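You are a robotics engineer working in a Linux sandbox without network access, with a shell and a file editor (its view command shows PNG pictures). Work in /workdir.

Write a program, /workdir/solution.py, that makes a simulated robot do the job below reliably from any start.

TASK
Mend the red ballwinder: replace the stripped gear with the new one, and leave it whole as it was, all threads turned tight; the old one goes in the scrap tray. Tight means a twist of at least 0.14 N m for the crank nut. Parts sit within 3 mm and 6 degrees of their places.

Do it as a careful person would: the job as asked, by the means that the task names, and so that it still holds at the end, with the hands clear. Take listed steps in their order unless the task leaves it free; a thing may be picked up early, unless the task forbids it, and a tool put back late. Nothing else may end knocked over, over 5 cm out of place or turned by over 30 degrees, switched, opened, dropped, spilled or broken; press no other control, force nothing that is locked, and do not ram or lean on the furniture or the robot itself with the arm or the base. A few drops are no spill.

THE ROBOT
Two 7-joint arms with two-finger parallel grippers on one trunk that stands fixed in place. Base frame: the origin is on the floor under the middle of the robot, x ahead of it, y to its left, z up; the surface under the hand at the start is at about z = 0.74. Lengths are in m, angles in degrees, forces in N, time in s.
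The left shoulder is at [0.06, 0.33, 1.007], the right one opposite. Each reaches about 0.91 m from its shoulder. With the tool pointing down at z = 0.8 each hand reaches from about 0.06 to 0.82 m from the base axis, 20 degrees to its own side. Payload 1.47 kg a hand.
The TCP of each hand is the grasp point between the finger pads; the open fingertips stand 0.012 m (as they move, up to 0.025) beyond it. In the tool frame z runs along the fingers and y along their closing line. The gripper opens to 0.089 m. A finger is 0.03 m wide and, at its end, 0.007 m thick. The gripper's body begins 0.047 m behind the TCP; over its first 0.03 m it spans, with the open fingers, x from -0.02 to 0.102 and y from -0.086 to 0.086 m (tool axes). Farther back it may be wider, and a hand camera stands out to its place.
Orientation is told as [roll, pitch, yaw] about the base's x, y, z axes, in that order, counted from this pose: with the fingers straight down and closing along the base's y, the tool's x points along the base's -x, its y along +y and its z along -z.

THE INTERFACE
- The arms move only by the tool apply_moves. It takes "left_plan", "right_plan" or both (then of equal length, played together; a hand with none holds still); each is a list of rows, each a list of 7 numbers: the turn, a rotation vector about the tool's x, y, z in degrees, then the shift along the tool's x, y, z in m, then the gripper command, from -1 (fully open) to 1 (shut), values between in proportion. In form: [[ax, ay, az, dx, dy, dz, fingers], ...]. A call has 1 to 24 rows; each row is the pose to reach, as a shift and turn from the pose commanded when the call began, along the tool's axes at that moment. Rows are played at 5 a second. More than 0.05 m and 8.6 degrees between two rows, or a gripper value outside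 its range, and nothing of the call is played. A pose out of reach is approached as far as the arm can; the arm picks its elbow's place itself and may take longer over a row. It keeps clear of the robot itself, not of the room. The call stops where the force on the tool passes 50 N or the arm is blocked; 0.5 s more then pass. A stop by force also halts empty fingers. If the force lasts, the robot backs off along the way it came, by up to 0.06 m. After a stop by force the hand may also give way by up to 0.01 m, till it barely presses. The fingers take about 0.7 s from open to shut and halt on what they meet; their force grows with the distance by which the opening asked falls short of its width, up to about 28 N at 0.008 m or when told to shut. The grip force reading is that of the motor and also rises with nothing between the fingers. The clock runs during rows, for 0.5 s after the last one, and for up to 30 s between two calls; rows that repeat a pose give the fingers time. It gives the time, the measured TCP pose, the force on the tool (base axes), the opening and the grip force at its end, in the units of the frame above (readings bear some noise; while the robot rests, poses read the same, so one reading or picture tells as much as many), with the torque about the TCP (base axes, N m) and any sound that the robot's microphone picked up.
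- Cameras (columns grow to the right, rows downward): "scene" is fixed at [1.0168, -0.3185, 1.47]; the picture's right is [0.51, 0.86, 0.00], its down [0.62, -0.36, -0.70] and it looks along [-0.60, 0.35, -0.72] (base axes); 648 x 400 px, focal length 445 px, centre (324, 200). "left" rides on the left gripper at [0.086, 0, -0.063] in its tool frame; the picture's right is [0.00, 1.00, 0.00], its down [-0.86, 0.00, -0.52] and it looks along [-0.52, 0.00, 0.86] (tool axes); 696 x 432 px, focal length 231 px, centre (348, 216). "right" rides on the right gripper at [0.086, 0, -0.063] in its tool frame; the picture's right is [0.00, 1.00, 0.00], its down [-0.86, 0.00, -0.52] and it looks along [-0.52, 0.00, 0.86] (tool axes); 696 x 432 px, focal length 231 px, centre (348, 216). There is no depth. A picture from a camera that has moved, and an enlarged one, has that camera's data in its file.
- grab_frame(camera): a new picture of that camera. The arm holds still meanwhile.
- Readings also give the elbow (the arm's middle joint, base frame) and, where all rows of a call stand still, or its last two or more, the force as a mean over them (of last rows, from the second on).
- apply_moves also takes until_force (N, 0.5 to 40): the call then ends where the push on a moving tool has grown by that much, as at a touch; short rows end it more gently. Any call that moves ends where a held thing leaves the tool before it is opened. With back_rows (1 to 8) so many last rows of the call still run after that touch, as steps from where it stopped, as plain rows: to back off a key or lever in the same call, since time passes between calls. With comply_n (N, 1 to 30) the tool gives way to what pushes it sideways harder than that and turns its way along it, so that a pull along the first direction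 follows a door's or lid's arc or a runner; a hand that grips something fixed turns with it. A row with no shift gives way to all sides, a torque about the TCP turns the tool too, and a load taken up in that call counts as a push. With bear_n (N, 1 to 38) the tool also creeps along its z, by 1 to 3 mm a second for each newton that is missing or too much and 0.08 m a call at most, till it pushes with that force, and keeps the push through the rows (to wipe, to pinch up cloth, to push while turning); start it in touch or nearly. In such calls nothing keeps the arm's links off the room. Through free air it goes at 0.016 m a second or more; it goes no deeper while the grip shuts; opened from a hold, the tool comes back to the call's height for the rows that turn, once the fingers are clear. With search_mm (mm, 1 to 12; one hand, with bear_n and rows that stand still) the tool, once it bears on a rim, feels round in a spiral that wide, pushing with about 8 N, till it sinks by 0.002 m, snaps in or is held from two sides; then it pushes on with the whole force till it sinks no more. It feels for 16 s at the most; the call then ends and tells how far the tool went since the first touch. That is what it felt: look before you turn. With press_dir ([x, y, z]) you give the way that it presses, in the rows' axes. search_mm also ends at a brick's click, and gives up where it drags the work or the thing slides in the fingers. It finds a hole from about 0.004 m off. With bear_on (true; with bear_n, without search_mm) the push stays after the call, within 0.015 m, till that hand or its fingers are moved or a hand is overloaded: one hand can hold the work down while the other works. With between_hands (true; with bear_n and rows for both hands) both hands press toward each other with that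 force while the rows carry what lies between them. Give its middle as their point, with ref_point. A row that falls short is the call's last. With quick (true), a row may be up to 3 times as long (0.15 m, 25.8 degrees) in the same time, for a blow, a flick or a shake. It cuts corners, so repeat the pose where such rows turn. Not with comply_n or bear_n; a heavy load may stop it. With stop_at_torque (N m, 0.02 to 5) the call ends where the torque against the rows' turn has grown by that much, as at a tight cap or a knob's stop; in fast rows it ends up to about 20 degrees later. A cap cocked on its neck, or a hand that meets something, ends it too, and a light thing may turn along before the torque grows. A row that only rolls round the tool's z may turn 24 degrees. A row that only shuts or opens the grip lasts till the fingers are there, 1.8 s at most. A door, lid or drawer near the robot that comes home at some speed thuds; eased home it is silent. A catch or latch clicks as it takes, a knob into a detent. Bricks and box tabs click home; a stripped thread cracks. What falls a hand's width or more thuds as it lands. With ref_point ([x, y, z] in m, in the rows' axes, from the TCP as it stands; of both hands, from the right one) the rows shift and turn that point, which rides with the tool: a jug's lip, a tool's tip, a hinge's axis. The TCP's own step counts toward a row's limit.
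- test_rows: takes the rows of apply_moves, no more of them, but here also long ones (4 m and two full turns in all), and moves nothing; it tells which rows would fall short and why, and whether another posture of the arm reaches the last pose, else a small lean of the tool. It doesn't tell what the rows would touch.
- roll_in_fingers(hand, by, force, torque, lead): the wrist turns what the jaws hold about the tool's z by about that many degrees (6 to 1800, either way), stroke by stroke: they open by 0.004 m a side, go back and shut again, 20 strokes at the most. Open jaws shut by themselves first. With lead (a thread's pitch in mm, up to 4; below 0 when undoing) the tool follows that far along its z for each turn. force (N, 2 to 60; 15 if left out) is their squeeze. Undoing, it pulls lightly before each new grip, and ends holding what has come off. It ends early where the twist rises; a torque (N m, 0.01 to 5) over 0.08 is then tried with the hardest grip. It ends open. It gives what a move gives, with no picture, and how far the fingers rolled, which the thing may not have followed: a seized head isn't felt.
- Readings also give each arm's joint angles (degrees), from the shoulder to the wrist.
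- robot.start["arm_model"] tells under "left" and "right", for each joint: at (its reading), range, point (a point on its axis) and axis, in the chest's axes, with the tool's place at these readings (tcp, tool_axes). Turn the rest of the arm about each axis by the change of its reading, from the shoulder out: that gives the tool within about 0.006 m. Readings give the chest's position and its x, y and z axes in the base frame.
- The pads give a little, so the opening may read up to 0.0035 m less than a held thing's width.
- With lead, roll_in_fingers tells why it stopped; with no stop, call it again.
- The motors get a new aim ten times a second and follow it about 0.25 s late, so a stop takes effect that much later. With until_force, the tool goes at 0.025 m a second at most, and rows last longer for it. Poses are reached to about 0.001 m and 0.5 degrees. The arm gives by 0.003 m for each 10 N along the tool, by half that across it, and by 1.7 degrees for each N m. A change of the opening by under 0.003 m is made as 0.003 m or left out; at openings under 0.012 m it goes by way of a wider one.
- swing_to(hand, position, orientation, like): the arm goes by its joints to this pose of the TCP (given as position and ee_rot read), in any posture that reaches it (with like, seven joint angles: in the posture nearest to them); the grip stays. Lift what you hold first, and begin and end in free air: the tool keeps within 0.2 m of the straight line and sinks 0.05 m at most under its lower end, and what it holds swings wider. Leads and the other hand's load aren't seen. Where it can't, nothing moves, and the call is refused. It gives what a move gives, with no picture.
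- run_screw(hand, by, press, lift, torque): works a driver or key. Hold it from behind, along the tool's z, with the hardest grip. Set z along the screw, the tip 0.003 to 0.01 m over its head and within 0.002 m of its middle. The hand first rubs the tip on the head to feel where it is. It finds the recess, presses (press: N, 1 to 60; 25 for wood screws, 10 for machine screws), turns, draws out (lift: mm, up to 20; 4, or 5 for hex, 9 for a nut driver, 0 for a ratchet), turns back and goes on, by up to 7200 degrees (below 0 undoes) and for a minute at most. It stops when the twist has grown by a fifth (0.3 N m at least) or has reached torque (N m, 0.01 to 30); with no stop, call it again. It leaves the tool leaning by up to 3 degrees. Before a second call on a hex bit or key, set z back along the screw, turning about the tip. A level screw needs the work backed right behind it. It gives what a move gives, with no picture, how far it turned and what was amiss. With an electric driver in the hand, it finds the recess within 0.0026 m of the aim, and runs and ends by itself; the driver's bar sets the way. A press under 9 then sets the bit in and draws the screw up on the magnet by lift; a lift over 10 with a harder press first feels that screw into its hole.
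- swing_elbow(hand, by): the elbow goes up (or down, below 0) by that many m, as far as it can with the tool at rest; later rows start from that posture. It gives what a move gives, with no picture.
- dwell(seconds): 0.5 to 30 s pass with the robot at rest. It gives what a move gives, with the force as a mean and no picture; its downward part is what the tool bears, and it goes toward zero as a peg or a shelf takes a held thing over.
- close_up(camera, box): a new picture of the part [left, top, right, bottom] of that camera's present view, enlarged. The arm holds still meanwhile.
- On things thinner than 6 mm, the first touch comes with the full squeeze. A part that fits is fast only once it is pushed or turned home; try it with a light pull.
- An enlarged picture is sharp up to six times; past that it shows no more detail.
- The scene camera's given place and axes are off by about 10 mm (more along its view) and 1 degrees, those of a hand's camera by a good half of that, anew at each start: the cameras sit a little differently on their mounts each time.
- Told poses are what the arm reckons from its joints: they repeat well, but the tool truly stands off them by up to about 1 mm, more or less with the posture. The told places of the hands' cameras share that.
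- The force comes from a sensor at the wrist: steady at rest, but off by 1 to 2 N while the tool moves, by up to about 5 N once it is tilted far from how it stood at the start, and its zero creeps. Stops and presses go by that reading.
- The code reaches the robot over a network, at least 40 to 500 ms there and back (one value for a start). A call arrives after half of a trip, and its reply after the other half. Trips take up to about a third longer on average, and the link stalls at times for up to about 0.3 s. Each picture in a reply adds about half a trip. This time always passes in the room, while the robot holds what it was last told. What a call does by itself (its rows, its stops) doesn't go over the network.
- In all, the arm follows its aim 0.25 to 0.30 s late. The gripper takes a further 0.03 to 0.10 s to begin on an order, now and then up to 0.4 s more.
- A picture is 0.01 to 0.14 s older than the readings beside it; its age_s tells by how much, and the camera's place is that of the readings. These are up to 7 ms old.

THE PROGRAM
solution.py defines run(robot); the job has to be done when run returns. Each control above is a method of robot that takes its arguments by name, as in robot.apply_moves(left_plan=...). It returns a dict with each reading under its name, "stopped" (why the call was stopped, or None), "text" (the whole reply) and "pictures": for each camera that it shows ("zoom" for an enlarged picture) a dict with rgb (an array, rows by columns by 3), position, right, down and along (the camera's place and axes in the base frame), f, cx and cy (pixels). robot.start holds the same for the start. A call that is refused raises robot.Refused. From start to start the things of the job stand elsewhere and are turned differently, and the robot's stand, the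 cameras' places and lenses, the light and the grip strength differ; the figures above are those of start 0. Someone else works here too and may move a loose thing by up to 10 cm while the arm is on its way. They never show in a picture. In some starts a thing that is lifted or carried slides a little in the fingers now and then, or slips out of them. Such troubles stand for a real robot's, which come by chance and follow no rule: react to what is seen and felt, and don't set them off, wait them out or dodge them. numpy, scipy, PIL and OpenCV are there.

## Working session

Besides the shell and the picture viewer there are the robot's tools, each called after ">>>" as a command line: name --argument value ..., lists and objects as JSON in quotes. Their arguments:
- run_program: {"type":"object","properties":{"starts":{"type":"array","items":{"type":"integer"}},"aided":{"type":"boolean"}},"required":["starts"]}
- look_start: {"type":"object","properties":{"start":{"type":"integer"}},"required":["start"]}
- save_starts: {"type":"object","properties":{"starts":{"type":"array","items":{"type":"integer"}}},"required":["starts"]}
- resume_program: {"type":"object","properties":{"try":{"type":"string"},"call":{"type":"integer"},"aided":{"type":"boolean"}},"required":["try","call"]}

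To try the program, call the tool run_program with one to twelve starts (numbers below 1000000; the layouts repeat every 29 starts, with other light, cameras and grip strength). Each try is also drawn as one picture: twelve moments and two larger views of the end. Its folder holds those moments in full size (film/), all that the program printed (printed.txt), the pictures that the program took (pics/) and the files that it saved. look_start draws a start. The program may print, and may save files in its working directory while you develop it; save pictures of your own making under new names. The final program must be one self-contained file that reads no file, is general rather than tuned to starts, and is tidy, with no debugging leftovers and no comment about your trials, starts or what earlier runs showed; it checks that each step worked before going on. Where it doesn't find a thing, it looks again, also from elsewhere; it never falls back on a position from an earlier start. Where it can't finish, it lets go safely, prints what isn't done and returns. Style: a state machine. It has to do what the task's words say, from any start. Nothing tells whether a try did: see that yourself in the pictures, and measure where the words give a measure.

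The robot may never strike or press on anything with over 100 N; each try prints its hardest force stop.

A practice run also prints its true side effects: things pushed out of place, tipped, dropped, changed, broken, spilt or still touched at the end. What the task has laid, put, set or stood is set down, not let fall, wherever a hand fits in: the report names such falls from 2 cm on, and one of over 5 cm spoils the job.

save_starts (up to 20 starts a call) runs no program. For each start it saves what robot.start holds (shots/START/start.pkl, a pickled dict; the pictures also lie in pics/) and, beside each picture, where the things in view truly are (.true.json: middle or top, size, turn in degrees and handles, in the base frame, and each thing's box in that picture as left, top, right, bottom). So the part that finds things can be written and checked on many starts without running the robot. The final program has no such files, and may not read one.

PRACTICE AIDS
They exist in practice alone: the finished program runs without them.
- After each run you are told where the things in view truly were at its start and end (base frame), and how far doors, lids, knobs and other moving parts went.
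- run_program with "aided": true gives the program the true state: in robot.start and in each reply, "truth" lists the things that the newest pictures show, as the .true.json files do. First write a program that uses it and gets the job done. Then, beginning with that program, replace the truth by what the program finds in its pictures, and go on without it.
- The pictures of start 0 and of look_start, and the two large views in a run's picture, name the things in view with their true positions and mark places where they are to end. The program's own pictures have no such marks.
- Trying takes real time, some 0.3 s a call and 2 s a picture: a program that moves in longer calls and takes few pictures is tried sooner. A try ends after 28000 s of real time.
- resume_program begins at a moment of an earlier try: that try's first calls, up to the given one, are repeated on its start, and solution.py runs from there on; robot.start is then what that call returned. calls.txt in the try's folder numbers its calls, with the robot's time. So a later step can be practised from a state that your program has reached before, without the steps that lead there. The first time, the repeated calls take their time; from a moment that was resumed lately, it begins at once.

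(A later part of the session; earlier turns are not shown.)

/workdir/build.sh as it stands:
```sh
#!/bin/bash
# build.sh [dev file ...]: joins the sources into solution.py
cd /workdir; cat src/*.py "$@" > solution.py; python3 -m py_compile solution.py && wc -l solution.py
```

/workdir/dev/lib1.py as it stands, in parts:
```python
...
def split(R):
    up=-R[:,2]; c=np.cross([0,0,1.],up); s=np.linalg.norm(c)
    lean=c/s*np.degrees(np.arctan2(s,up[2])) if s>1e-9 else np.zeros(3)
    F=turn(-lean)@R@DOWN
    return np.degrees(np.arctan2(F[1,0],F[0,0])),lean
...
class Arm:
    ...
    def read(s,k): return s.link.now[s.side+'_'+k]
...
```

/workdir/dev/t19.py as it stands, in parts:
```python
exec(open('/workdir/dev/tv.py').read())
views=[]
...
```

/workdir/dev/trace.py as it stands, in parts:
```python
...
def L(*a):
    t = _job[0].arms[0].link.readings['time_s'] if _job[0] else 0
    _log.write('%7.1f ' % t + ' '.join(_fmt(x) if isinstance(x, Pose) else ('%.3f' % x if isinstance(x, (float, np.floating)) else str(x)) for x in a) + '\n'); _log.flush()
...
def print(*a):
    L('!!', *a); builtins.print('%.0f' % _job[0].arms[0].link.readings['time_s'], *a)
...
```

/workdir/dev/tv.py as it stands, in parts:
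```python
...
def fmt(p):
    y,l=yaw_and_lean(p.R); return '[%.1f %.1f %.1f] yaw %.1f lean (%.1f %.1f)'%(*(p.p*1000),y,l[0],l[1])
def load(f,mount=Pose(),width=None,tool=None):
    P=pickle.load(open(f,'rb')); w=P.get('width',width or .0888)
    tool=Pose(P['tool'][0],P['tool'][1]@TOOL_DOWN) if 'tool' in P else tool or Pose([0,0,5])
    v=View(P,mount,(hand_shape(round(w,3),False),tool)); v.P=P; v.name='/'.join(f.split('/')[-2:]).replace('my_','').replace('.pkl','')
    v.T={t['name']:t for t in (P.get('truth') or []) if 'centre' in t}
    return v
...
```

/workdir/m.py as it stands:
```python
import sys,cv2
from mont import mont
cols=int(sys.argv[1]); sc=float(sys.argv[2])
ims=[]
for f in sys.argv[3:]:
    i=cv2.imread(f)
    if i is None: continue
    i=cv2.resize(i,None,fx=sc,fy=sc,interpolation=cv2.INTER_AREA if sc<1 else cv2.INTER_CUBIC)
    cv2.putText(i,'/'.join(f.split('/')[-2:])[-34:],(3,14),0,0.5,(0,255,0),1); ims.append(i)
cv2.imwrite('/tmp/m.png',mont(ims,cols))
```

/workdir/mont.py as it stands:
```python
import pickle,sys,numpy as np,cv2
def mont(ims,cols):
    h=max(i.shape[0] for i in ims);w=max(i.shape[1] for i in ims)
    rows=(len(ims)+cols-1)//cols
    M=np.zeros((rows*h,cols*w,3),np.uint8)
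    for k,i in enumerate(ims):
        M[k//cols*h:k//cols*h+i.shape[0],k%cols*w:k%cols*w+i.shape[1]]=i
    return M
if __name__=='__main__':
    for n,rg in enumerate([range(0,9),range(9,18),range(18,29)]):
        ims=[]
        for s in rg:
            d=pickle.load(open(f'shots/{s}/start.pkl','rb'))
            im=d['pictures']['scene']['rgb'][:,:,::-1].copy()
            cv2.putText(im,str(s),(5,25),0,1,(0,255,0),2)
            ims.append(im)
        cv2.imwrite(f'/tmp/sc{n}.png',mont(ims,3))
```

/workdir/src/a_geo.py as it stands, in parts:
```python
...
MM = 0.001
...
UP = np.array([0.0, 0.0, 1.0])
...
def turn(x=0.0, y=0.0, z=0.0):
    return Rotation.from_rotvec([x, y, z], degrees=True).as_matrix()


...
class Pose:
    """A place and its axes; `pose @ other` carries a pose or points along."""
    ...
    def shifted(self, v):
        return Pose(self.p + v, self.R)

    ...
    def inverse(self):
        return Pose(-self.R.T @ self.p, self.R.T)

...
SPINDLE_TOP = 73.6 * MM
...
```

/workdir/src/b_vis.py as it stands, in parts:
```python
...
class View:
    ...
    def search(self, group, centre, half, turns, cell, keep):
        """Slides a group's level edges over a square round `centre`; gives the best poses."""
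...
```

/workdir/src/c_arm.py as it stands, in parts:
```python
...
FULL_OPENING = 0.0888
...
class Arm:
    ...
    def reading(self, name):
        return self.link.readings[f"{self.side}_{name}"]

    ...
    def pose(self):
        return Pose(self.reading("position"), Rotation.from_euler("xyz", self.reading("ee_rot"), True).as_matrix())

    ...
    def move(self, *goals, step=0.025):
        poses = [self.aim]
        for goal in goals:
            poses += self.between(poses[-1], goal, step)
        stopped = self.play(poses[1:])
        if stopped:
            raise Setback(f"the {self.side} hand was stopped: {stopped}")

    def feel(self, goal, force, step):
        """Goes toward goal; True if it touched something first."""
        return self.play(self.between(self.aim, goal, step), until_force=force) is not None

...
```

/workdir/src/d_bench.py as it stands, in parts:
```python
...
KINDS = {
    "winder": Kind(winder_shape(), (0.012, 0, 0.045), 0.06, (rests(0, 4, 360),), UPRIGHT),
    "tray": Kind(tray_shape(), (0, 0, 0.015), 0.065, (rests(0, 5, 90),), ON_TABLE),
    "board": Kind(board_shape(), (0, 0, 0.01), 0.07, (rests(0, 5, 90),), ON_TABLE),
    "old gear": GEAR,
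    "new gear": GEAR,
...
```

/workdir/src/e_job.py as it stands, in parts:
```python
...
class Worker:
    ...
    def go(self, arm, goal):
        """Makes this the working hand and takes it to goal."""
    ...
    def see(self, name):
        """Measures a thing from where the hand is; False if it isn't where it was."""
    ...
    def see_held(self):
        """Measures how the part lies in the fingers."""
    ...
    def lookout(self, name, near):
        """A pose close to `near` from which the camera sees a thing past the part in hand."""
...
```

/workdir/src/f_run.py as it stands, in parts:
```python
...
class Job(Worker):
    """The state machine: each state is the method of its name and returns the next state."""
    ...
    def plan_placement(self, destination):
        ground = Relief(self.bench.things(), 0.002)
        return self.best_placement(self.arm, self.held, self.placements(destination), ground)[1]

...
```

```bash
cd /workdir && awk '$1>=447.8 && $1<=584' runs/012_start3/my_log.txt | grep -v ' fit \|== [SC]' | sed 's/ q \[[^]]*\]//; s/stopped in row/STOP/; s/ (.* hand): the force on the tool changed by.*//' | cut -c1-190
```

```text
  447.8        apply r 4  [660.4 -309.0 807.6] yaw -118.4 lean (0.9 -15.8) w 23.1 F [-0.2, -0.1, -0.3] Tz -0.010 
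  447.8    pic 046 right [660.4 -309.0 807.6] yaw -118.4 lean (0.9 -15.8)
  447.8    held new gear [0.1 -0.1 -37.6] yaw 150.4 lean (-0.4 0.1)
  447.8 == FIT new gear [] real 1141 cpu 26
  454.3        apply r 24  [491.6 -79.0 811.3] yaw -148.4 lean (-0.1 -6.1) w 23.1 F [-0.3, -0.2, -0.5] Tz -0.010 
  458.3        apply r 17  [564.2 109.1 856.7] yaw -167.4 lean (-0.6 -0.3) w 23.1 F [-0.2, -0.1, -0.6] Tz -0.010 
  458.3    pic 047 right [564.2 109.1 856.7] yaw -167.4 lean (-0.6 -0.3)
  458.3    recognise winder 0.798 [568.4 79.0 739.8] yaw -76.7 lean (0.0 -0.0)
  458.3    stack True [568.4 79.0 739.8] yaw -76.7 lean (0.0 -0.0)
  460.4        apply r 6  [570.8 78.8 855.8] yaw -167.4 lean (-0.4 0.0) w 23.1 F [-0.1, 0.0, -0.4] Tz -0.010 
  460.4    pic 048 right [570.8 78.8 855.8] yaw -167.4 lean (-0.4 0.0)
  460.4    held new gear [0.3 -0.3 -37.5] yaw 150.6 lean (-0.5 -0.0)
  461.9        apply r 1  [570.7 78.9 855.9] yaw -167.4 lean (-0.4 0.0) w 23.1 F [-0.2, -0.2, -0.3] Tz -0.010 
  462.9        apply r 2 {'until_force': 4} [570.6 78.9 850.7] yaw -167.4 lean (-0.4 0.0) w 23.1 F [-0.2, -0.2, -0.3] Tz 0.000 
  463.7        apply r 1  [569.0 78.9 852.8] yaw -167.3 lean (-0.4 0.0) w 23.1 F [-0.1, -0.3, -0.4] Tz -0.010 
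  464.6        apply r 1  [569.2 78.9 852.7] yaw -167.4 lean (-0.4 0.0) w 23.1 F [-0.1, -0.4, -0.4] Tz -0.010 
  465.4        apply r 1  [568.2 79.2 853.3] yaw -167.3 lean (-0.4 0.0) w 23.1 F [-0.3, -0.1, -0.1] Tz -0.010 
  466.2        apply r 1  [568.3 79.1 853.3] yaw -167.4 lean (-0.4 0.0) w 23.1 F [-0.2, -0.2, -0.5] Tz -0.010 
  468.2        apply r 18 {'until_force': 4} [569.0 78.9 839.5] yaw -167.4 lean
  468.2 !! FIT: the new gear doesn't go down on the spindle
  468.2 == RECOVER new gear [] real 1195 cpu 27
  469.9        apply r 5 {'until_force': 10} [569.2 79.4 859.2] yaw -167.4 lean (-0.4 -0.1) w 23.1 F [-0.2, -0.2, -0.6] Tz -0.010 
  469.9 == FIT new gear [] real 1199 cpu 27
  471.8        apply r 6  [562.5 108.8 857.6] yaw -167.4 lean (-0.6 -0.4) w 23.1 F [-0.1, -0.3, -0.4] Tz -0.010 
  471.8    pic 049 right [562.5 108.8 857.6] yaw -167.4 lean (-0.6 -0.4)
  471.8    recognise winder 0.789 [568.4 78.8 739.7] yaw -76.7 lean (0.0 -0.0)
  471.8    stack True [568.4 78.8 739.7] yaw -76.7 lean (0.0 -0.0)
  473.9        apply r 6  [569.0 78.8 857.7] yaw -167.4 lean (-0.6 -0.4) w 23.1 F [-0.3, 0.0, -0.4] Tz 0.000 
  473.9    pic 050 right [569.0 78.8 857.7] yaw -167.4 lean (-0.6 -0.4)
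  473.9    held new gear [0.7 -0.1 -37.6] yaw 150.9 lean (-0.2 -0.6)
  478.4        apply r 15  [568.6 79.5 857.9] yaw -47.6 lean (0.3 0.3) w 22.5 F [-0.1, -0.1, -0.4] Tz -0.010 
  479.4        apply r 2 {'until_force': 4} [568.3 79.4 853.1] yaw -47.7 lean (0.3 0.3) w 22.5 F [-0.3, -0.1, -0.3] Tz -0.010 
  480.2        apply r 1  [568.2 79.5 853.3] yaw -47.7 lean (0.3 0.3) w 22.5 F [-0.2, 0.0, -0.3] Tz -0.010 
  481.1        apply r 1  [567.5 78.5 853.0] yaw -47.7 lean (0.3 0.3) w 22.5 F [-0.1, 0.0, -0.2] Tz -0.010 
  481.9        apply r 1  [568.5 79.6 851.9] yaw -47.7 lean (0.3 0.3) w 22.5 F [-0.1, 0.1, -0.1] Tz 0.000 
  482.7        apply r 1  [568.2 79.6 853.1] yaw -47.7 lean (0.3 0.3) w 22.5 F [-0.2, -0.1, -0.2] Tz -0.010 
  483.5        apply r 1  [567.9 78.6 852.9] yaw -47.7 lean (0.3 0.3) w 22.5 F [0.0, 0.0, -0.4] Tz -0.010 
  484.4        apply r 1  [568.8 77.8 852.7] yaw -47.7 lean (0.3 0.3) w 22.5 F [-0.3, -0.2, -0.3] Tz -0.010 
  485.2        apply r 1  [567.8 80.1 853.4] yaw -47.7 lean (0.3 0.3) w 22.5 F [-0.4, -0.4, -0.8] Tz -0.010 
  486.0        apply r 1  [567.8 78.6 853.0] yaw -47.7 lean (0.3 0.3) w 22.5 F [-0.2, -0.1, -0.4] Tz -0.010 
  488.1        apply r 17 {'until_force': 4} [568.1 79.3 839.9] yaw -47.7 lean
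  488.1 !! FIT: the new gear doesn't go down on the spindle
  488.1 == RECOVER new gear [] real 1251 cpu 28
  489.7        apply r 5 {'until_force': 10} [567.9 78.8 858.8] yaw -47.7 lean (0.3 0.3) w 22.5 F [-0.2, -0.1, -0.4] Tz -0.020 
  489.7 == FIT new gear [] real 1256 cpu 28
  491.8        apply r 7  [613.1 76.5 857.9] yaw -47.7 lean (0.7 -0.0) w 22.5 F [-0.2, -0.1, -0.4] Tz -0.010 
  491.8    pic 051 right [613.1 76.5 857.9] yaw -47.7 lean (0.7 -0.0)
  491.8    recognise winder 0.799 [568.6 78.8 739.9] yaw -76.7 lean (0.0 -0.0)
  491.8    stack True [568.6 78.8 739.9] yaw -76.7 lean (0.0 -0.0)
  494.1        apply r 7  [568.1 78.5 857.5] yaw -47.7 lean (0.7 -0.0) w 22.5 F [0.0, -0.2, -0.4] Tz -0.020 
  494.1    pic 052 right [568.1 78.5 857.5] yaw -47.7 lean (0.7 -0.0)
  494.1    held new gear [0.5 0.3 -37.8] yaw 155.4 lean (-0.1 -0.5)
  495.6        apply r 1  [568.0 78.7 858.4] yaw -52.1 lean (0.7 -0.1) w 22.5 F [-0.1, -0.3, -0.2] Tz -0.010 
  496.6        apply r 2 {'until_force': 4} [568.2 78.7 853.6] yaw -52.1 lean (0.7 -0.1) w 22.5 F [-0.2, -0.1, -0.4] Tz -0.010 
  500.6        apply r 17 {'until_force': 4} [568.4 78.3 803.5] yaw -52.1 lean (0.7 -0.1) w 22.5 F [-0.1, 0.0, -0.1] Tz -0.010 
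  502.8        apply r 7 {'until_force': 3} [568.5 78.5 800.0] yaw -52.1 lean
  503.8        apply r 1  [568.5 78.5 800.0] yaw -52.1 lean (0.6 -0.0) w 35.7 F [-0.2, -0.1, 0.0] Tz -0.010 
  505.4        apply r 5  [568.4 78.3 849.9] yaw -52.1 lean (0.7 -0.1) w 35.7 F [-0.1, -0.2, -0.3] Tz -0.020 
  505.4    pic 053 right [568.4 78.3 849.9] yaw -52.1 lean (0.7 -0.1)
  505.4    recognise winder 0.741 [568.5 78.8 740.0] yaw -76.7 lean (0.0 -0.0)
  505.4    stack True [568.3 78.9 739.9] yaw -76.7 lean (0.0 -0.0)
  505.4          new gear [-0.2 0.1 0.5] yaw -179.8 lean (-0.0 0.1) True
  505.4 == PICK guard ['new gear'] real 1301 cpu 29
  505.4    grip right [-10.0 0.0 -24.0] yaw 0.0 lean (0.0 0.0) -> winder
  509.3        apply r 15  [422.6 130.7 813.8] yaw -76.7 lean (-0.1 -0.0) w 35.7 F [-0.4, 0.3, 0.0] Tz -0.010 
  510.6        apply r 1  [422.1 130.5 814.0] yaw -76.7 lean (-0.1 -0.0) w 66.3 F [-0.2, -0.3, -0.1] Tz -0.010 
  510.6    pic 054 right [422.1 130.5 814.0] yaw -76.7 lean (-0.1 -0.0)
  510.6    recognise guard 0.892 [420.2 140.2 739.9] yaw -76.7 lean (0.1 -0.0)
  510.6    grip right [-10.0 0.0 -24.0] yaw 0.0 lean (0.0 0.0) -> winder
  511.8        apply r 1  [422.1 130.7 794.3] yaw -76.7 lean (-0.1 -0.0) w 66.3 F [-0.2, 0.0, -0.1] Tz -0.010 
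  514.4        apply r 10 {'until_force': 5} [422.5 130.3 764.2] yaw -76.7 lean (-0.1 -0.0) w 66.3 F [-0.3, 0.0, 0.1] Tz -0.010 
  515.9        apply r 1  [422.4 130.4 764.2] yaw -76.7 lean (-0.1 -0.0) w 54.0 F [-0.3, 0.0, 0.1] Tz -0.010 
  517.3        apply r 4  [422.3 130.1 789.5] yaw -76.7 lean (-0.1 -0.0) w 54.0 F [-0.1, -0.1, -0.6] Tz -0.020 
  517.3    pic 055 right [422.3 130.1 789.5] yaw -76.7 lean (-0.1 -0.0)
  517.3    held guard [-9.7 0.2 -24.6] yaw -0.1 lean (-0.0 0.1)
  517.3 == FIT guard ['new gear'] real 1324 cpu 29
  521.6        apply r 15  [629.1 83.8 844.8] yaw -76.7 lean (-0.1 -0.0) w 54.0 F [-0.1, 0.1, -0.4] Tz -0.010 
  521.6    pic 056 right [629.1 83.8 844.8] yaw -76.7 lean (-0.1 -0.0)
  521.6    recognise winder 0.735 [568.9 79.0 739.7] yaw -76.8 lean (0.0 -0.0)
  521.6    stack True [568.7 78.9 739.7] yaw -76.8 lean (0.0 -0.0)
  521.6          new gear [-0.1 0.2 0.2] yaw -179.7 lean (-0.1 0.1) True
  524.0        apply r 7  [570.3 69.2 844.8] yaw -76.7 lean (-0.1 -0.0) w 54.0 F [-0.2, -0.1, -0.5] Tz -0.020 
  524.0    pic 057 right [570.3 69.2 844.8] yaw -76.7 lean (-0.1 -0.0)
  524.0    held guard [-9.8 0.1 -24.5] yaw -0.0 lean (0.1 0.1)
  525.4        apply r 1  [570.4 69.2 844.6] yaw -76.7 lean (-0.1 -0.0) w 54.0 F [-0.2, -0.2, -0.5] Tz -0.010 
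  528.2        apply r 11 {'until_force': 4} [571.0 69.5 813.2] yaw -76.7 lean (-0.1 -0.0) w 54.0 F [-0.2, 0.0, -0.5] Tz -0.010 
  529.8        apply r 4 {'until_force': 4} [570.8 69.5 802.9] yaw -76.7 lean (-0.1 -0.0) w 54.0 F [-0.3, -0.2, -0.3] Tz -0.010 
  531.9        apply r 7 {'until_force': 3} [571.2 69.9 800.1] yaw -76.7 lean
  533.0        apply r 1  [571.2 69.8 800.0] yaw -76.7 lean (-0.1 -0.0) w 66.3 F [-0.3, -0.3, 0.2] Tz -0.010 
  534.6        apply r 5  [570.5 69.7 850.4] yaw -76.7 lean (-0.3 0.1) w 66.3 F [-0.4, -0.1, -0.1] Tz -0.010 
  534.6    pic 058 right [570.5 69.7 850.4] yaw -76.7 lean (-0.3 0.1)
  534.6    recognise winder 0.834 [568.4 78.8 739.6] yaw -76.7 lean (0.0 -0.0)
  534.6    stack True [568.4 78.9 739.6] yaw -76.7 lean (0.0 -0.0)
  534.6          guard [-0.3 0.6 0.2] yaw 0.0 lean (0.2 0.1) True
  534.6          new gear [0.0 0.2 0.0] yaw 0.0 lean (-0.1 0.0) True
  534.6 == PICK crank ['new gear', 'guard'] real 1371 cpu 30
  534.6    grip right [0.0 0.0 -28.1] yaw 90.0 lean (0.0 0.0) -> winder
  539.2        apply r 18  [402.7 -42.9 820.5] yaw -166.8 lean (2.3 -11.8) w 66.3 F [-0.4, 0.0, 0.4] Tz -0.020 
  540.5        apply r 1  [402.5 -43.1 820.3] yaw -166.8 lean (2.3 -11.8) w 44.4 F [-0.3, -0.1, 0.2] Tz -0.010 
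  540.5    pic 059 right [402.5 -43.1 820.3] yaw -166.8 lean (2.3 -11.8)
  540.5    recognise crank 0.795 [419.6 -39.8 742.7] yaw -76.8 lean (2.5 -11.9)
  540.5    grip right [0.0 0.0 -28.1] yaw 90.0 lean (0.0 0.0) -> winder
  541.5        apply r 1  [406.6 -42.1 801.0] yaw -166.8 lean (2.3 -11.8) w 44.4 F [-0.4, -0.1, 0.6] Tz -0.020 
  544.1        apply r 10 {'until_force': 5} [413.1 -41.8 771.0] yaw -166.8 lean (2.3 -11.8) w 44.4 F [-0.6, -0.4, 0.5] Tz 0.000 
  545.0        apply r 1  [413.9 -40.5 770.4] yaw -166.8 lean (2.3 -11.8) w 44.4 F [-0.5, -0.3, 0.4] Tz -0.010 
  545.8        apply r 1  [413.8 -40.5 770.3] yaw -166.8 lean (2.3 -11.8) w 44.4 F [-0.4, -0.4, 0.2] Tz 0.000 
  546.6        apply r 1  [413.8 -40.5 770.3] yaw -166.8 lean (2.3 -11.8) w 44.4 F [-0.4, -0.1, 0.2] Tz -0.010 
  547.4        apply r 1  [413.8 -42.2 770.1] yaw -166.8 lean (2.3 -11.8) w 44.4 F [-0.5, -0.2, 0.2] Tz -0.010 
  548.2        apply r 1  [414.0 -40.6 770.3] yaw -166.8 lean (2.3 -11.8) w 44.4 F [-0.5, -0.2, 0.2] Tz -0.010 
  549.5        apply r 1  [414.0 -40.6 770.2] yaw -166.8 lean (2.3 -11.8) w 31.5 F [-0.6, -0.1, 0.2] Tz -0.010 
  550.9        apply r 4  [413.7 -40.8 795.0] yaw -166.8 lean (2.3 -11.8) w 31.5 F [-0.5, -0.4, -0.2] Tz -0.010 
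  550.9    pic 060 right [413.7 -40.8 795.0] yaw -166.8 lean (2.3 -11.8)
  550.9    held crank [0.2 0.2 -28.2] yaw 90.9 lean (-0.1 0.3)
  550.9 == FIT crank ['new gear', 'guard'] real 1401 cpu 31
  555.1        apply r 14  [555.8 86.9 848.8] yaw -167.6 lean (-0.2 0.4) w 31.5 F [-0.2, -0.1, -0.3] Tz -0.010 
  555.1    pic 061 right [555.8 86.9 848.8] yaw -167.6 lean (-0.2 0.4)
  555.1    recognise winder 0.871 [568.4 78.8 739.7] yaw -76.8 lean (0.0 -0.0)
  555.1    stack True [568.4 78.9 739.7] yaw -76.7 lean (0.0 -0.0)
  555.1          guard [-0.3 0.6 0.2] yaw -0.0 lean (0.1 0.1) True
  555.1          new gear [0.1 0.2 0.1] yaw -0.0 lean (-0.1 0.0) True
  556.9        apply r 3  [568.7 79.2 848.3] yaw -167.6 lean (-0.2 0.4) w 31.5 F [-0.3, 0.0, -0.2] Tz -0.010 
  556.9    pic 062 right [568.7 79.2 848.3] yaw -167.6 lean (-0.2 0.4)
  556.9    held crank [0.6 -0.1 -28.0] yaw 90.9 lean (-0.3 0.3)
  558.6        apply r 1  [568.7 79.2 848.3] yaw -167.6 lean (-0.2 0.4) w 31.5 F [-0.2, -0.1, -0.3] Tz -0.010 
  560.2        apply r 5 {'until_force': 4} [568.2 78.9 836.1] yaw -167.6 lean (-0.3 0.3) w 31.5 F [-0.2, 0.0, -0.1] Tz -0.010 
  561.2        apply r 1  [569.2 79.4 835.1] yaw -167.6 lean (-0.2 0.4) w 31.5 F [-0.2, 0.0, -0.3] Tz -0.010 
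  562.0        apply r 1  [569.2 79.3 836.4] yaw -167.6 lean (-0.2 0.4) w 31.5 F [-0.2, 0.1, -0.3] Tz -0.010 
  563.5        apply r 7 {'until_force': 4} [569.0 79.0 829.6] yaw -167.6 lean
  563.5 !! FIT: the crank doesn't go down on the spindle
  563.5 == RECOVER crank ['new gear', 'guard'] real 1434 cpu 32
  564.6        apply r 2 {'until_force': 10} [569.4 79.4 834.3] yaw -167.7 lean (-0.8 0.2) w 31.5 F [-0.4, 0.0, -0.2] Tz -0.010 
  566.2        apply r 5 {'until_force': 10} [568.8 79.5 850.8] yaw -167.7 lean (-0.7 0.1) w 31.5 F [-0.5, -0.1, -0.2] Tz -0.010 
  566.2 == FIT crank ['new gear', 'guard'] real 1441 cpu 32
  567.5        apply r 3  [556.6 87.4 848.1] yaw -167.7 lean (-0.8 0.2) w 31.5 F [-0.3, 0.0, -0.2] Tz -0.010 
  567.5    pic 063 right [556.6 87.4 848.1] yaw -167.7 lean (-0.8 0.2)
  567.5    recognise winder 0.868 [568.4 79.1 739.8] yaw -76.7 lean (0.0 -0.0)
  567.5    stack True [568.4 79.1 739.8] yaw -76.7 lean (0.0 -0.0)
  567.5          guard [-0.3 0.6 0.2] yaw -0.0 lean (0.1 0.1) True
  567.5          new gear [0.1 0.2 0.1] yaw -0.1 lean (-0.1 0.0) True
  569.2        apply r 3  [568.8 79.7 848.5] yaw -167.7 lean (-0.8 0.2) w 31.5 F [-0.2, -0.1, 0.0] Tz -0.010 
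  569.2    pic 064 right [568.8 79.7 848.5] yaw -167.7 lean (-0.8 0.2)
  569.2    held crank [0.4 0.3 -27.9] yaw 91.0 lean (-0.3 0.2)
  570.7        apply r 1  [569.2 79.5 848.4] yaw -167.7 lean (-0.8 0.2) w 31.5 F [-0.3, 0.0, 0.0] Tz -0.010 
  572.3        apply r 5 {'until_force': 4} [569.5 79.5 835.8] yaw -167.7 lean (-0.8 0.2) w 31.5 F [-0.3, -0.1, 0.0] Tz 0.000 
  573.1        apply r 1  [568.3 80.2 835.9] yaw -167.7 lean (-0.8 0.2) w 31.5 F [-0.2, 0.0, -0.1] Tz -0.010 
  573.9        apply r 1  [568.4 80.1 835.9] yaw -167.7 lean (-0.8 0.2) w 31.5 F [-0.2, -0.1, 0.0] Tz -0.010 
  574.8        apply r 1  [569.6 79.6 835.8] yaw -167.7 lean (-0.8 0.2) w 31.5 F [0.0, 0.1, -0.2] Tz -0.010 
  575.6        apply r 1  [568.3 80.2 835.6] yaw -167.7 lean (-0.8 0.2) w 31.5 F [-0.3, -0.1, -0.1] Tz -0.010 
  576.4        apply r 1  [569.5 79.5 835.7] yaw -167.7 lean (-0.8 0.2) w 31.5 F [-0.3, -0.1, -0.3] Tz -0.010 
  577.4        apply r 1  [568.5 80.3 835.4] yaw -167.7 lean (-0.8 0.2) w 31.5 F [-0.2, 0.0, -0.1] Tz -0.010 
  578.2        apply r 1  [568.5 78.9 836.6] yaw -167.7 lean (-0.8 0.2) w 31.5 F [-0.3, -0.2, -0.4] Tz -0.010 
  579.0        apply r 1  [569.3 79.9 835.4] yaw -167.7 lean (-0.8 0.2) w 31.5 F [-0.3, -0.1, -0.3] Tz -0.010 
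  580.5        apply r 7 {'until_force': 4} [569.0 79.8 829.9] yaw -167.7 lean
  580.5 !! FIT: the crank doesn't go down on the spindle
  580.5 == RECOVER crank ['new gear', 'guard'] real 1477 cpu 33
  581.5        apply r 2 {'until_force': 10} [568.5 79.6 834.5] yaw -167.7 lean (-0.4 -0.1) w 31.5 F [-0.2, -0.1, -0.4] Tz 0.000 
  582.9        apply r 4 {'until_force': 10} [569.1 80.1 850.5] yaw -167.7 lean (-0.4 -0.1) w 31.5 F [-0.2, 0.0, -0.4] Tz -0.010 
  582.9 == FIT crank ['new gear', 'guard'] real 1484 cpu 33
```

```bash
cd /workdir && cat > dev/fits.py <<'EOF'
import re,sys,glob
exec(open('/workdir/dev/tv.py').read())
pat=re.compile(r'\[([-\d.]+) ([-\d.]+) ([-\d.]+)\] yaw ([-\d.]+) lean \(([-\d.]+) ([-\d.]+)\)')
def P(s):
    x,y,z,yaw,a,b=map(float,pat.search(s).groups()); return Pose(np.array([x,y,z])/1000,turn(a,b,0)@turn(z=yaw))
for run in sorted(glob.glob('/workdir/runs/%s_start*'%sys.argv[1])):
    infit=False
    for l in open(run+'/my_log.txt'):
        if ' == ' in l:
            infit=' == FIT' in l; part=l.split('FIT ')[-1].split(' [')[0]
        if ' stack True' in l or ' stack False' in l: w=P(l)
        if '   held ' in l: held=P(l)
        if infit and (len(sys.argv)<3 or part in sys.argv[2:]) and 'until_force' in l and 'stopped' in l:
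            h=P(l); rel=w.inverse@h@held
            print(run.split('/')[-1],l[:7],part,l.split()[2],fmt(rel),'hand yaw %.0f'%(w.inverse@h).yaw,l[l.index(' F '):l.index(' Tz')], l[l.index('stopped'):][14:].strip()[:0])
EOF
python3 dev/fits.py 012 crank "new gear" guard nut
```

```text
012_start10   494.5 new gear l [-0.3 -0.2 62.4] yaw -120.4 lean (-0.0 -0.0) hand yaw 29  F [0.0, -0.3, 0.4] 
012_start10   509.3 new gear l [0.3 0.2 22.9] yaw -119.9 lean (0.0 -0.2) hand yaw 30  F [-0.4, -0.6, 0.8] 
012_start10   546.6 guard l [-0.2 -0.2 36.4] yaw -0.2 lean (0.1 0.3) hand yaw -0  F [-0.7, -0.3, 1.0] 
012_start10   587.5 crank r [0.0 -0.7 46.0] yaw -0.3 lean (0.2 -0.3) hand yaw -91  F [-0.6, 0.6, 0.4] 
012_start16   527.2 new gear l [0.0 0.2 22.9] yaw 59.8 lean (0.2 0.2) hand yaw -90  F [-0.2, -0.3, 0.8] 
012_start16   578.9 guard r [0.4 -0.3 35.4] yaw -0.4 lean (-0.1 -0.2) hand yaw -1  F [-0.3, 0.4, 0.6] 
012_start16   614.6 crank r [0.5 -0.5 45.7] yaw 0.4 lean (0.1 0.1) hand yaw -90  F [-0.2, -0.5, 0.8] 
012_start16   663.8 nut r [-0.3 0.0 70.2] yaw -104.8 lean (-0.0 0.2) hand yaw 165  F [-1.1, -0.8, 0.6] 
012_start20   449.6 new gear l [0.5 -0.8 23.2] yaw -60.1 lean (-0.4 -0.3) hand yaw 66  F [0.3, 0.4, 0.4] 
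012_start20   483.9 guard l [0.2 0.1 36.2] yaw -0.2 lean (0.0 0.2) hand yaw -0  F [0.3, 0.2, 0.6] 
012_start20   520.3 crank r [0.6 -0.2 52.1] yaw 0.2 lean (-0.3 0.0) hand yaw -89  F [0.7, 0.0, 0.7] 
012_start20   533.9 crank r [0.5 -0.5 51.6] yaw -0.2 lean (0.5 0.0) hand yaw -89  F [-0.2, 0.0, 0.6] 
012_start20   548.0 crank r [0.3 -0.1 55.7] yaw -0.2 lean (-0.4 -0.0) hand yaw -89  F [1.0, 1.2, -0.4] 
012_start20   561.2 crank r [-0.0 -1.0 51.6] yaw 0.2 lean (0.3 0.3) hand yaw -86  F [3.0, 2.3, -1.2] 
012_start20   573.0 crank r [0.0 0.0 54.4] yaw -0.2 lean (0.1 -0.0) hand yaw -85  F [1.0, 0.9, -0.4] 
012_start20   587.6 crank r [-0.0 0.1 52.2] yaw -0.1 lean (-0.2 0.1) hand yaw -85  F [0.6, 0.8, 0.8] 
012_start20   602.8 crank r [-0.0 0.1 51.4] yaw 0.2 lean (-0.2 0.0) hand yaw -84  F [1.1, 0.8, 0.1] 
012_start20   622.2 crank r [-0.0 0.0 46.0] yaw -0.3 lean (0.2 -0.4) hand yaw -85  F [-0.2, 0.2, 0.6] 
012_start20   651.8 nut r [-0.4 -0.2 69.7] yaw -89.7 lean (-0.0 0.6) hand yaw -105  F [-0.2, 0.5, 0.3] 
012_start3   468.2 new gear r [0.2 0.2 62.2] yaw 59.9 lean (-0.1 0.1) hand yaw -91  F [0.0, -0.2, 0.3] 
012_start3   488.1 new gear r [-0.1 -0.1 62.6] yaw 179.9 lean (-0.1 -0.3) hand yaw 29  F [-0.3, -0.3, 0.1] 
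012_start3   502.8 new gear r [0.2 0.4 22.3] yaw 180.0 lean (0.3 0.1) hand yaw 25  F [-0.3, -0.2, 0.4] 
012_start3   531.9 guard r [-0.4 0.5 35.9] yaw 0.1 lean (0.1 0.0) hand yaw 0  F [-0.3, -0.4, 0.4] 
012_start3   563.5 crank r [-0.0 -0.2 61.9] yaw -0.0 lean (-0.1 0.2) hand yaw -91  F [-0.4, -0.1, -0.3] 
012_start3   580.5 crank r [0.2 0.1 62.2] yaw 0.0 lean (-0.2 -0.5) hand yaw -91  F [-0.5, -0.3, 0.0] 
012_start3   591.4 crank r [-0.3 -0.2 62.5] yaw 0.1 lean (-0.2 0.1) hand yaw -91  F [-0.9, -0.3, 0.2] 
012_start3   604.2 crank r [0.1 0.1 62.2] yaw 0.0 lean (0.2 -0.0) hand yaw -91  F [-0.6, -0.1, -0.3] 
012_start3   617.0 crank r [-0.2 -0.0 52.3] yaw -0.1 lean (0.2 0.3) hand yaw -90  F [-0.5, -0.2, 0.7] 
012_start3   633.6 crank r [-0.2 -0.3 51.8] yaw 0.1 lean (0.2 -0.3) hand yaw -91  F [-0.3, -0.2, 0.3] 
012_start3   648.5 crank r [-0.2 0.1 62.2] yaw 0.1 lean (-0.3 0.0) hand yaw -91  F [-0.7, -0.4, 0.2] 
012_start3   662.8 crank r [0.3 -0.5 62.0] yaw -0.1 lean (0.1 0.1) hand yaw -91  F [-0.8, -0.4, -0.4] 
012_start3   680.2 crank r [-0.3 -0.3 51.9] yaw 0.1 lean (0.1 -0.0) hand yaw -91  F [-0.3, -0.3, 0.5] 
012_start3   694.9 crank r [0.1 0.0 61.3] yaw -0.5 lean (-0.0 -0.0) hand yaw -91  F [-0.1, -0.1, 0.0] 
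012_start3   707.8 crank r [0.4 -0.3 61.7] yaw 0.1 lean (-0.0 -0.1) hand yaw -91  F [-0.2, -0.1, -0.1] 
012_start3   724.9 crank r [0.1 0.3 51.9] yaw 0.2 lean (0.2 0.2) hand yaw -91  F [-0.1, -0.3, 0.6] 
012_start3   742.2 crank r [-0.4 -0.3 51.6] yaw -0.1 lean (0.0 0.1) hand yaw -91  F [-0.5, -0.5, 0.3] 
```

```bash
cd /workdir && grep -h "until_force': [34]" runs/012_start3/my_log.txt | grep stopped | awk '$1>460' | sed 's/ q \[[^]]*\]//' | cut -c1-330; ls runs/012_start3 | grep -v my_; grep -n "563\.\|468\." runs/012_start3/calls.txt | cut -c1-400
```

```text
  468.2        apply r 18 {'until_force': 4} [569.0 78.9 839.5] yaw -167.4 lean (-0.4 0.0) w 23.1 F [0.0, -0.2, 0.3] Tz 0.000 stopped in row 7 (right hand): the force on the tool changed by as much as was asked; the commanded pose now lies on the row's line, as far along as the tool got
  488.1        apply r 17 {'until_force': 4} [568.1 79.3 839.9] yaw -47.7 lean (0.3 0.3) w 22.5 F [-0.3, -0.3, 0.1] Tz -0.010 stopped in row 7 (right hand): the force on the tool changed by as much as was asked; the commanded pose now lies on the row's line, as far along as the tool got
  502.8        apply r 7 {'until_force': 3} [568.5 78.5 800.0] yaw -52.1 lean (0.6 -0.0) w 22.5 F [-0.3, -0.2, 0.4] Tz -0.010 stopped in row 7 (right hand): the force on the tool changed by as much as was asked; the commanded pose now lies on the row's line, as far along as the tool got
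  531.9        apply r 7 {'until_force': 3} [571.2 69.9 800.1] yaw -76.7 lean (-0.1 -0.0) w 54.0 F [-0.3, -0.4, 0.4] Tz -0.010 stopped in row 7 (right hand): the force on the tool changed by as much as was asked; the commanded pose now lies on the row's line, as far along as the tool got
  563.5        apply r 7 {'until_force': 4} [569.0 79.0 829.6] yaw -167.6 lean (-0.2 0.4) w 31.5 F [-0.4, -0.1, -0.3] Tz -0.010 stopped in row 5 (right hand): the force on the tool changed by as much as was asked; the commanded pose now lies on the row's line, as far along as the tool got
  580.5        apply r 7 {'until_force': 4} [569.0 79.8 829.9] yaw -167.7 lean (-0.9 0.2) w 31.5 F [-0.5, -0.3, 0.0] Tz -0.010 stopped in row 4 (right hand): the force on the tool changed by as much as was asked; the commanded pose now lies on the row's line, as far along as the tool got
  591.4        apply r 7 {'until_force': 4} [568.8 79.5 830.2] yaw -167.6 lean (-0.2 0.3) w 31.5 F [-0.9, -0.3, 0.2] Tz -0.010 stopped in row 5 (right hand): the force on the tool changed by as much as was asked; the commanded pose now lies on the row's line, as far along as the tool got
  604.2        apply r 7 {'until_force': 4} [568.8 78.9 829.6] yaw -167.6 lean (-0.4 -0.2) w 31.5 F [-0.6, -0.1, -0.3] Tz -0.010 stopped in row 4 (right hand): the force on the tool changed by as much as was asked; the commanded pose now lies on the row's line, as far along as the tool got
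  617.0        apply r 7 {'until_force': 4} [568.5 79.1 819.5] yaw -166.8 lean (0.0 -0.5) w 31.5 F [-0.5, -0.2, 0.7] Tz -0.010 stopped in row 7 (right hand): the force on the tool changed by as much as was asked; the commanded pose now lies on the row's line, as far along as the tool got
  633.6        apply r 7 {'until_force': 4} [568.1 79.5 819.4] yaw -167.5 lean (-0.4 -0.4) w 31.5 F [-0.3, -0.2, 0.3] Tz -0.010 stopped in row 7 (right hand): the force on the tool changed by as much as was asked; the commanded pose now lies on the row's line, as far along as the tool got
  648.5        apply r 7 {'until_force': 4} [569.2 79.3 830.2] yaw -167.5 lean (-0.2 0.1) w 31.5 F [-0.7, -0.4, 0.2] Tz 0.000 stopped in row 5 (right hand): the force on the tool changed by as much as was asked; the commanded pose now lies on the row's line, as far along as the tool got
  662.8        apply r 7 {'until_force': 4} [568.3 79.3 829.5] yaw -167.5 lean (-0.1 -0.5) w 31.5 F [-0.8, -0.4, -0.4] Tz 0.000 stopped in row 4 (right hand): the force on the tool changed by as much as was asked; the commanded pose now lies on the row's line, as far along as the tool got
  680.2        apply r 7 {'until_force': 4} [568.3 79.2 819.5] yaw -167.5 lean (-0.1 -0.5) w 31.5 F [-0.3, -0.3, 0.5] Tz -0.010 stopped in row 7 (right hand): the force on the tool changed by as much as was asked; the commanded pose now lies on the row's line, as far along as the tool got
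  694.9        apply r 6 {'until_force': 4} [568.5 79.3 829.1] yaw -168.0 lean (-0.1 -0.6) w 31.5 F [-0.1, -0.1, 0.0] Tz -0.010 stopped in row 4 (right hand): the force on the tool changed by as much as was asked; the commanded pose now lies on the row's line, as far along as the tool got
  707.8        apply r 7 {'until_force': 4} [568.6 78.9 829.5] yaw -167.5 lean (-0.1 -0.5) w 31.5 F [-0.2, -0.1, -0.1] Tz -0.010 stopped in row 4 (right hand): the force on the tool changed by as much as was asked; the commanded pose now lies on the row's line, as far along as the tool got
  724.9        apply r 7 {'until_force': 4} [568.6 78.9 819.5] yaw -167.5 lean (0.3 -0.9) w 31.5 F [-0.1, -0.3, 0.6] Tz -0.010 stopped in row 7 (right hand): the force on the tool changed by as much as was asked; the commanded pose now lies on the row's line, as far along as the tool got
  742.2        apply r 7 {'until_force': 4} [568.3 79.4 819.3] yaw -167.8 lean (0.3 -0.9) w 31.5 F [-0.5, -0.5, 0.3] Tz -0.010 stopped in row 7 (right hand): the force on the tool changed by as much as was asked; the commanded pose now lies on the row's line, as far along as the tool got
  751.7        apply r 9 {'until_force': 3} [413.9 -40.7 769.5] yaw -167.8 lean (3.2 -14.2) w 31.5 F [-0.2, -0.2, 0.7] Tz -0.010 stopped in row 9 (right hand): the force on the tool changed by as much as was asked; the commanded pose now lies on the row's line, as far along as the tool got
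calls.txt
film
film.png
pics
printed.txt
solution.py
164:164 468.2 s apply_moves
233:233 563.5 s apply_moves
```

```bash
cd /workdir && cat dev/e6.py; sed -n '158,166p;226,235p' runs/012_start3/calls.txt; ls runs/012_start3/pics | head; ls runs/012_start3/pics | wc -l
```

```text
def run(robot):
    t0=time.time()
    L=Link(robot); A={h:Arm(L,h) for h in ('left','right')}
    T=truth(robot.start)
    for a in A.values():
        a.swing([0.52,0.2*a.sign,1.02],0); a.show('swing'); print(a.joints(a.p,0))
    print('real',time.time()-t0)
    for a in A.values():
        P=a.pic('over_'+a.side); T.update(truth(P))
    print('real',time.time()-t0)
    for a in A.values():
        a.move([0.45,0.45*a.sign,1.08],axes(40*a.sign+a.azimuth([0.45,0.45*a.sign]))); a.show('park')
    nut=np.array(T['crank nut']['centre']); G=np.array(T['gear guard']['centre'])
    near=lambda X: A['left' if X[1]>0 else 'right']
    a=near(nut); az=a.azimuth(nut); u=np.array([np.cos(np.radians(az)),np.sin(np.radians(az)),0])
    for i,(psi,z,back) in enumerate([(40,0.96,0.06),(40,0.9,0.01),(130,0.9,0.01),(220,0.9,0.01),(310,0.9,0.01),(310,0.94,0.05)]):
        psi=psi if a.sign>0 else 360-psi
        a.move(np.array([*nut[:2],z])-u*back,axes(az+psi)); a.show('cal')
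        P=a.snap(f'cal{i}',G,0.065)
    print('real',time.time()-t0,P['keys'])
    for d in ([0,0,-0.01],[0.02,0,0],[0,0.03,0],[-0.03,-0.03,0.01]):
        p=a.aim[0]+d; R=a.aim[1]; a.move(p,R); a.settle(p,R,5,0.0002,True); print()
    print('real',time.time()-t0)
    N=np.array(T['new gear']['centre']); b=near(N)
    if b is not a: a.move([0.45,0.45*a.sign,1.08],axes(40*a.sign+a.azimuth([0.45,0.45*a.sign])))
    az=b.azimuth(N); u=np.array([np.cos(np.radians(az)),np.sin(np.radians(az)),0])
    for i,(psi,z,back) in enumerate([(40,0.93,0.07),(40,0.88,0.02),(160,0.88,0.02),(280,0.88,0.02)]):
        psi=psi if b.sign>0 else 360-psi
        b.move(np.array([*N[:2],z])-u*back,axes(az+psi)); b.show('ng')
        P=b.snap(f'ng{i}',N,0.05)
    print('real',time.time()-t0)
158 461.9 s apply_moves
159 462.9 s apply_moves
160 463.7 s apply_moves
161 464.6 s apply_moves
162 465.4 s apply_moves
163 466.2 s apply_moves
164 468.2 s apply_moves
165 469.9 s apply_moves
166 471.8 s apply_moves
226 555.3 s close_up
227 556.9 s apply_moves
228 557.0 s close_up
229 558.6 s apply_moves
230 560.2 s apply_moves
231 561.2 s apply_moves
232 562.0 s apply_moves
233 563.5 s apply_moves
234 564.6 s apply_moves
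235 566.2 s apply_moves
000_left.json
000_left.png
000_right.json
000_right.png
000_scene.json
000_scene.png
004_left.json
004_left.png
005_zoom.json
005_zoom.png
182
```

```bash
cd /workdir && python3 m.py 2 1 runs/012_start3/my_047.jpg runs/012_start3/my_048.jpg runs/012_start3/my_061.jpg runs/012_start3/my_062.jpg runs/012_start3/my_058.jpg runs/012_start3/my_053.jpg
```

```text
(no output)
```

View /tmp/m.png

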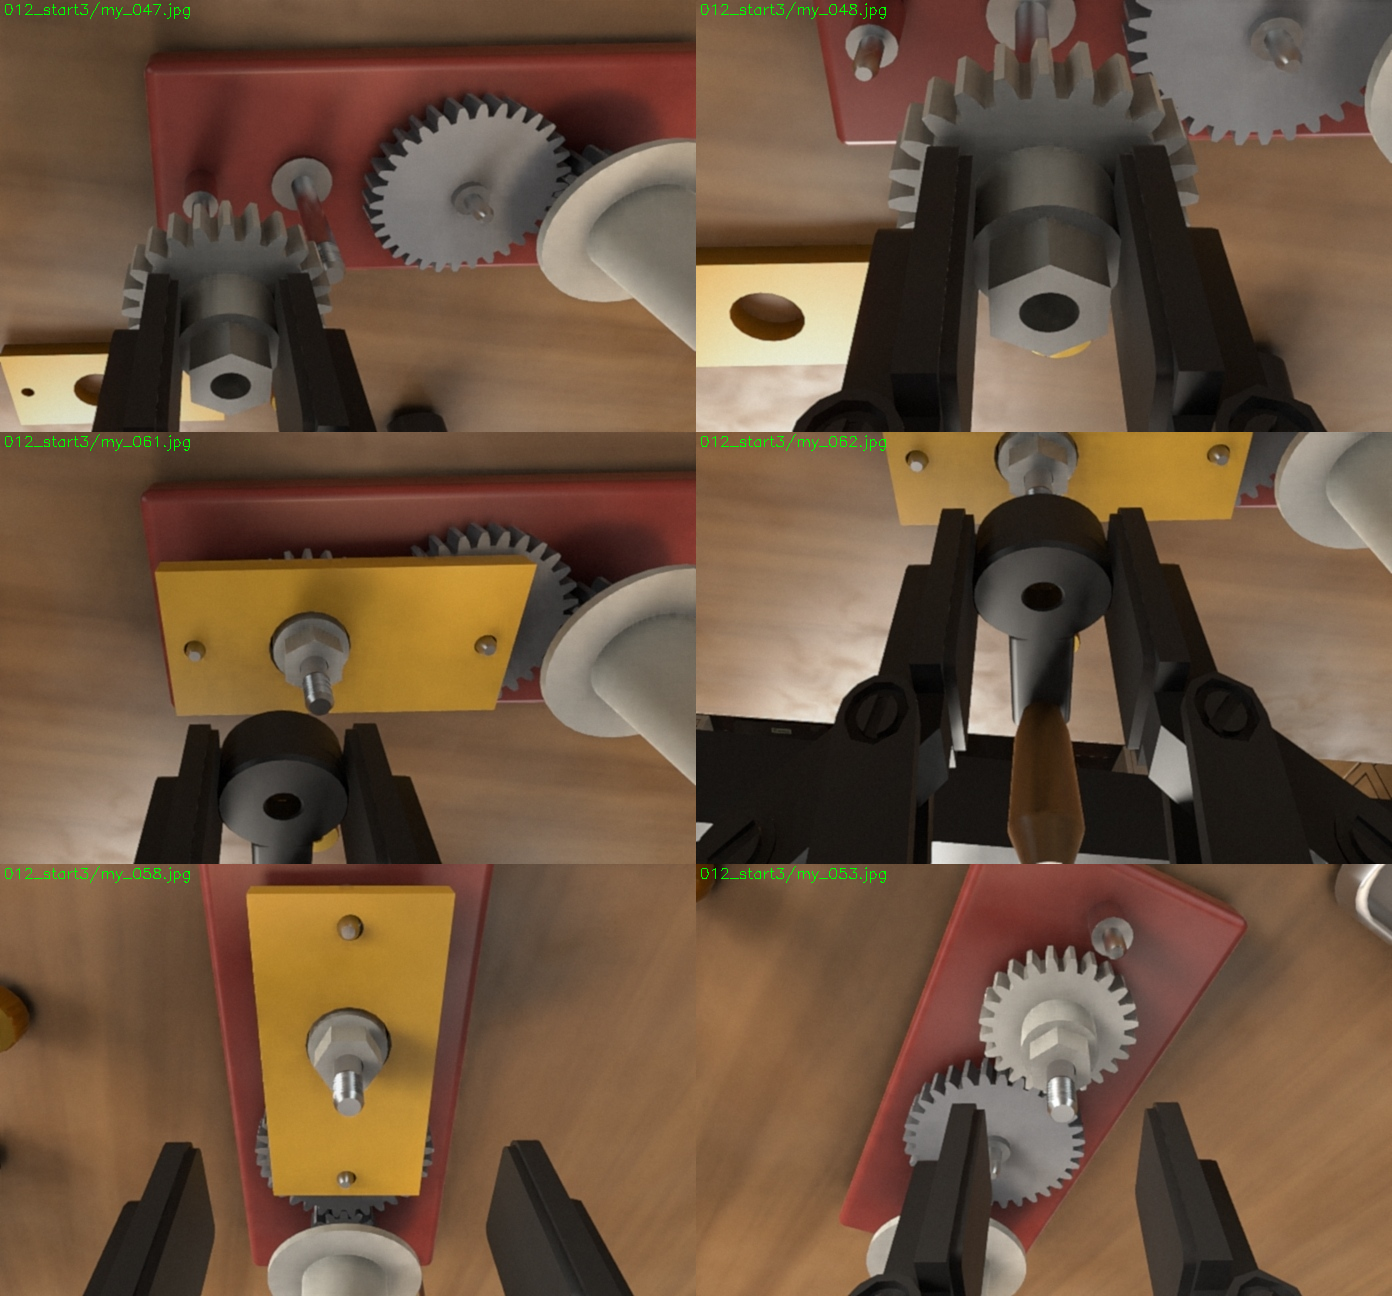

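```bash
cd /workdir && cat > dev/resume.py <<'EOF'


def resumed(robot, state):
    """a Job at a moment of an earlier try; state is a record saved by trace.py"""
    class R:
        Refused = robot.Refused
        def __getattr__(self, k): return getattr(robot, k)
    r = R(); st = dict(robot.start); pics = {}
    for side in ('left', 'right'):
        rep = robot.grab_frame(camera=side); pics[side] = rep['pictures'][side]
    st.update(rep); st['pictures'] = pics; r.start = st
    j = Job(r); _job[0] = j
    b = j.bench; b.pose = {k: Pose(*p) for k, p in state['poses'].items()}; b.stack = list(state['stack']); b.bare[:] = True
    j.lost = {}; j.part = state['part']; j.held = Pose(*state['held']) if state['held'] else None
    for a in j.arms:
        a.calibrated = True; a.mount = Pose(*state['mounts'][a.side])
        a.fingers = 1.0 if a.reading('grasp_force') > 5 else 1 - 2 * a.opening / FULL_OPENING
    j.arm = j.arms[state['side'] == 'right']; j.arms_out = [j.arm]
    return j
EOF
cat > dev/mkstate.py <<'EOF'
import sys,pickle,glob,numpy as np
run,n=sys.argv[1],int(sys.argv[2])
d=pickle.load(open('/workdir/runs/%s/my_%03d.pkl'%(run,n),'rb')); mounts={}
for f in sorted(glob.glob('/workdir/runs/%s/my_*.pkl'%run)):
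    e=pickle.load(open(f,'rb'))
    if e['calibrated']: mounts[e['side']]=e['mount']
T=lambda p: None if p is None else (np.round(p[0],6).tolist(),np.round(p[1],9).tolist())
print('STATE =',dict(poses={k:T(p) for k,p in d['poses'].items()},stack=d['stack'],part=d['part'],held=T(d['held']),side=d['side'],mounts={k:T(m) for k,m in mounts.items()}))
EOF
cat > dev/e7.py <<'EOF'

def run(robot):
    j = resumed(robot, STATE); arm = j.arm; kind = KINDS[j.part]; b = j.bench
    j.see_held()
    clear = (SPINDLE_TOP + 0.007 - kind.seat) * UP
    grid = [(x, y) for x in np.arange(-1.5, 1.6, .5) for y in np.arange(-1.5, 1.6, .5) if np.hypot(x, y) < 1.7]
    for i, (x, y) in enumerate(grid):
        hand = j.plan_placement('winder')
        if i % 4 == 0:
            j.go(arm, j.lookout('winder', hand.shifted(clear))); j.see('winder'); j.go(arm, hand.shifted(clear)); j.see_held()
            hand = j.plan_placement('winder')
        w = b.pose['winder']; hand = hand.shifted(w.R @ [x * MM, y * MM, 0])
        entry = hand.shifted((0.068 - kind.seat) * UP)
        arm.move(entry.shifted(0.004 * UP)); arm.move(entry)
        before = w.inverse @ arm.pose @ j.held
        arm.feel(hand.shifted(-0.002 * UP), 3, 0.002)
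        rel = w.inverse @ arm.pose @ j.held
        L('PROBE', x, y, 'from', before, 'to', rel, np.round(w.R.T @ arm.reading('wrist_force'), 1))
        arm.feel(arm.aim.shifted((0.074 - rel.p[2]) * UP), 10, 0.004)
EOF
python3 dev/mkstate.py 012_start3 62 > /tmp/state.py; ./build.sh dev/trace.py dev/resume.py /tmp/state.py dev/e7.py
```

```text
1589 solution.py
```

>>> resume_program --try "012_start3" --call 228

```text
start 3: the program ran to its end; ended at 796 s after 191 calls; force stops 0; side effects: baller crank is still touched; picture: runs/013_start3/film.png
truly, at the start (base frame, m): ballwinder base middle [0.579, 0.035, 0.798], turned -77.0 degrees; new gear middle [0.666, -0.309, 0.762], turned -147.0 degrees; gear guard middle [0.571, 0.069, 0.78], turned -77.0 degrees; ballwinder crank middle [0.55, 0.074, 0.81], turned -77.0 degrees; crank nut middle [0.569, 0.079, 0.81], turned -77.0 degrees; stripped gear middle [0.569, 0.079, 0.779], turned -77.0 degrees; scrap tray top [0.661, 0.217, 0.744], turned -85.0 degrees
truly, at the end (base frame, m): ballwinder base middle [0.579, 0.035, 0.798], turned -77.0 degrees; new gear middle [0.568, 0.078, 0.779], turned -77.0 degrees; gear guard middle [0.571, 0.069, 0.78], turned -77.0 degrees; ballwinder crank middle [0.551, 0.073, 0.839], turned -77.0 degrees; crank nut middle [0.44, 0.04, 0.747], turned 2.0 degrees; stripped gear middle [0.663, 0.219, 0.76], turned -77.0 degrees; scrap tray top [0.661, 0.217, 0.744], turned -85.0 degrees; scrap tray middle [0.661, 0.217, 0.75], turned -85.0 degrees; small yellow t-shirt middle [0.653, 0.417, 0.751], its own corners (two of the hem, then the upper outer ends) [[0.688, 0.311, 0.754], [0.612, 0.306, 0.748], [0.588, 0.383, 0.749], [0.72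, 0.393, 0.751]], the middle of its top edge [0.665, 0.307, 0.75], 27% lying open; repair board middle [0.731, -0.253, 0.751], turned -86.0 degrees
truly, parts that move: bead organiser red lid turns from 0 (shut) to 110 (open) degrees: -0 at the start, -0 to -0 on the way, -0 at the end; bead organiser orange lid turns from 0 (shut) to 110 (open) degrees: -0 at the start, -0 to -0 on the way, -0 at the end; bead organiser yellow lid turns from 0 (shut) to 110 (open) degrees: -0 at the start, -0 to -0 on the way, -0 at the end; bead organiser green lid turns from 0 (shut) to 110 (open) degrees: -0 at the start, -0 to -0 on the way, -0 at the end; bead organiser blue lid turns from 0 (shut) to 110 (open) degrees: -0 at the start, -0 to -0 on the way, -0 at the end
```

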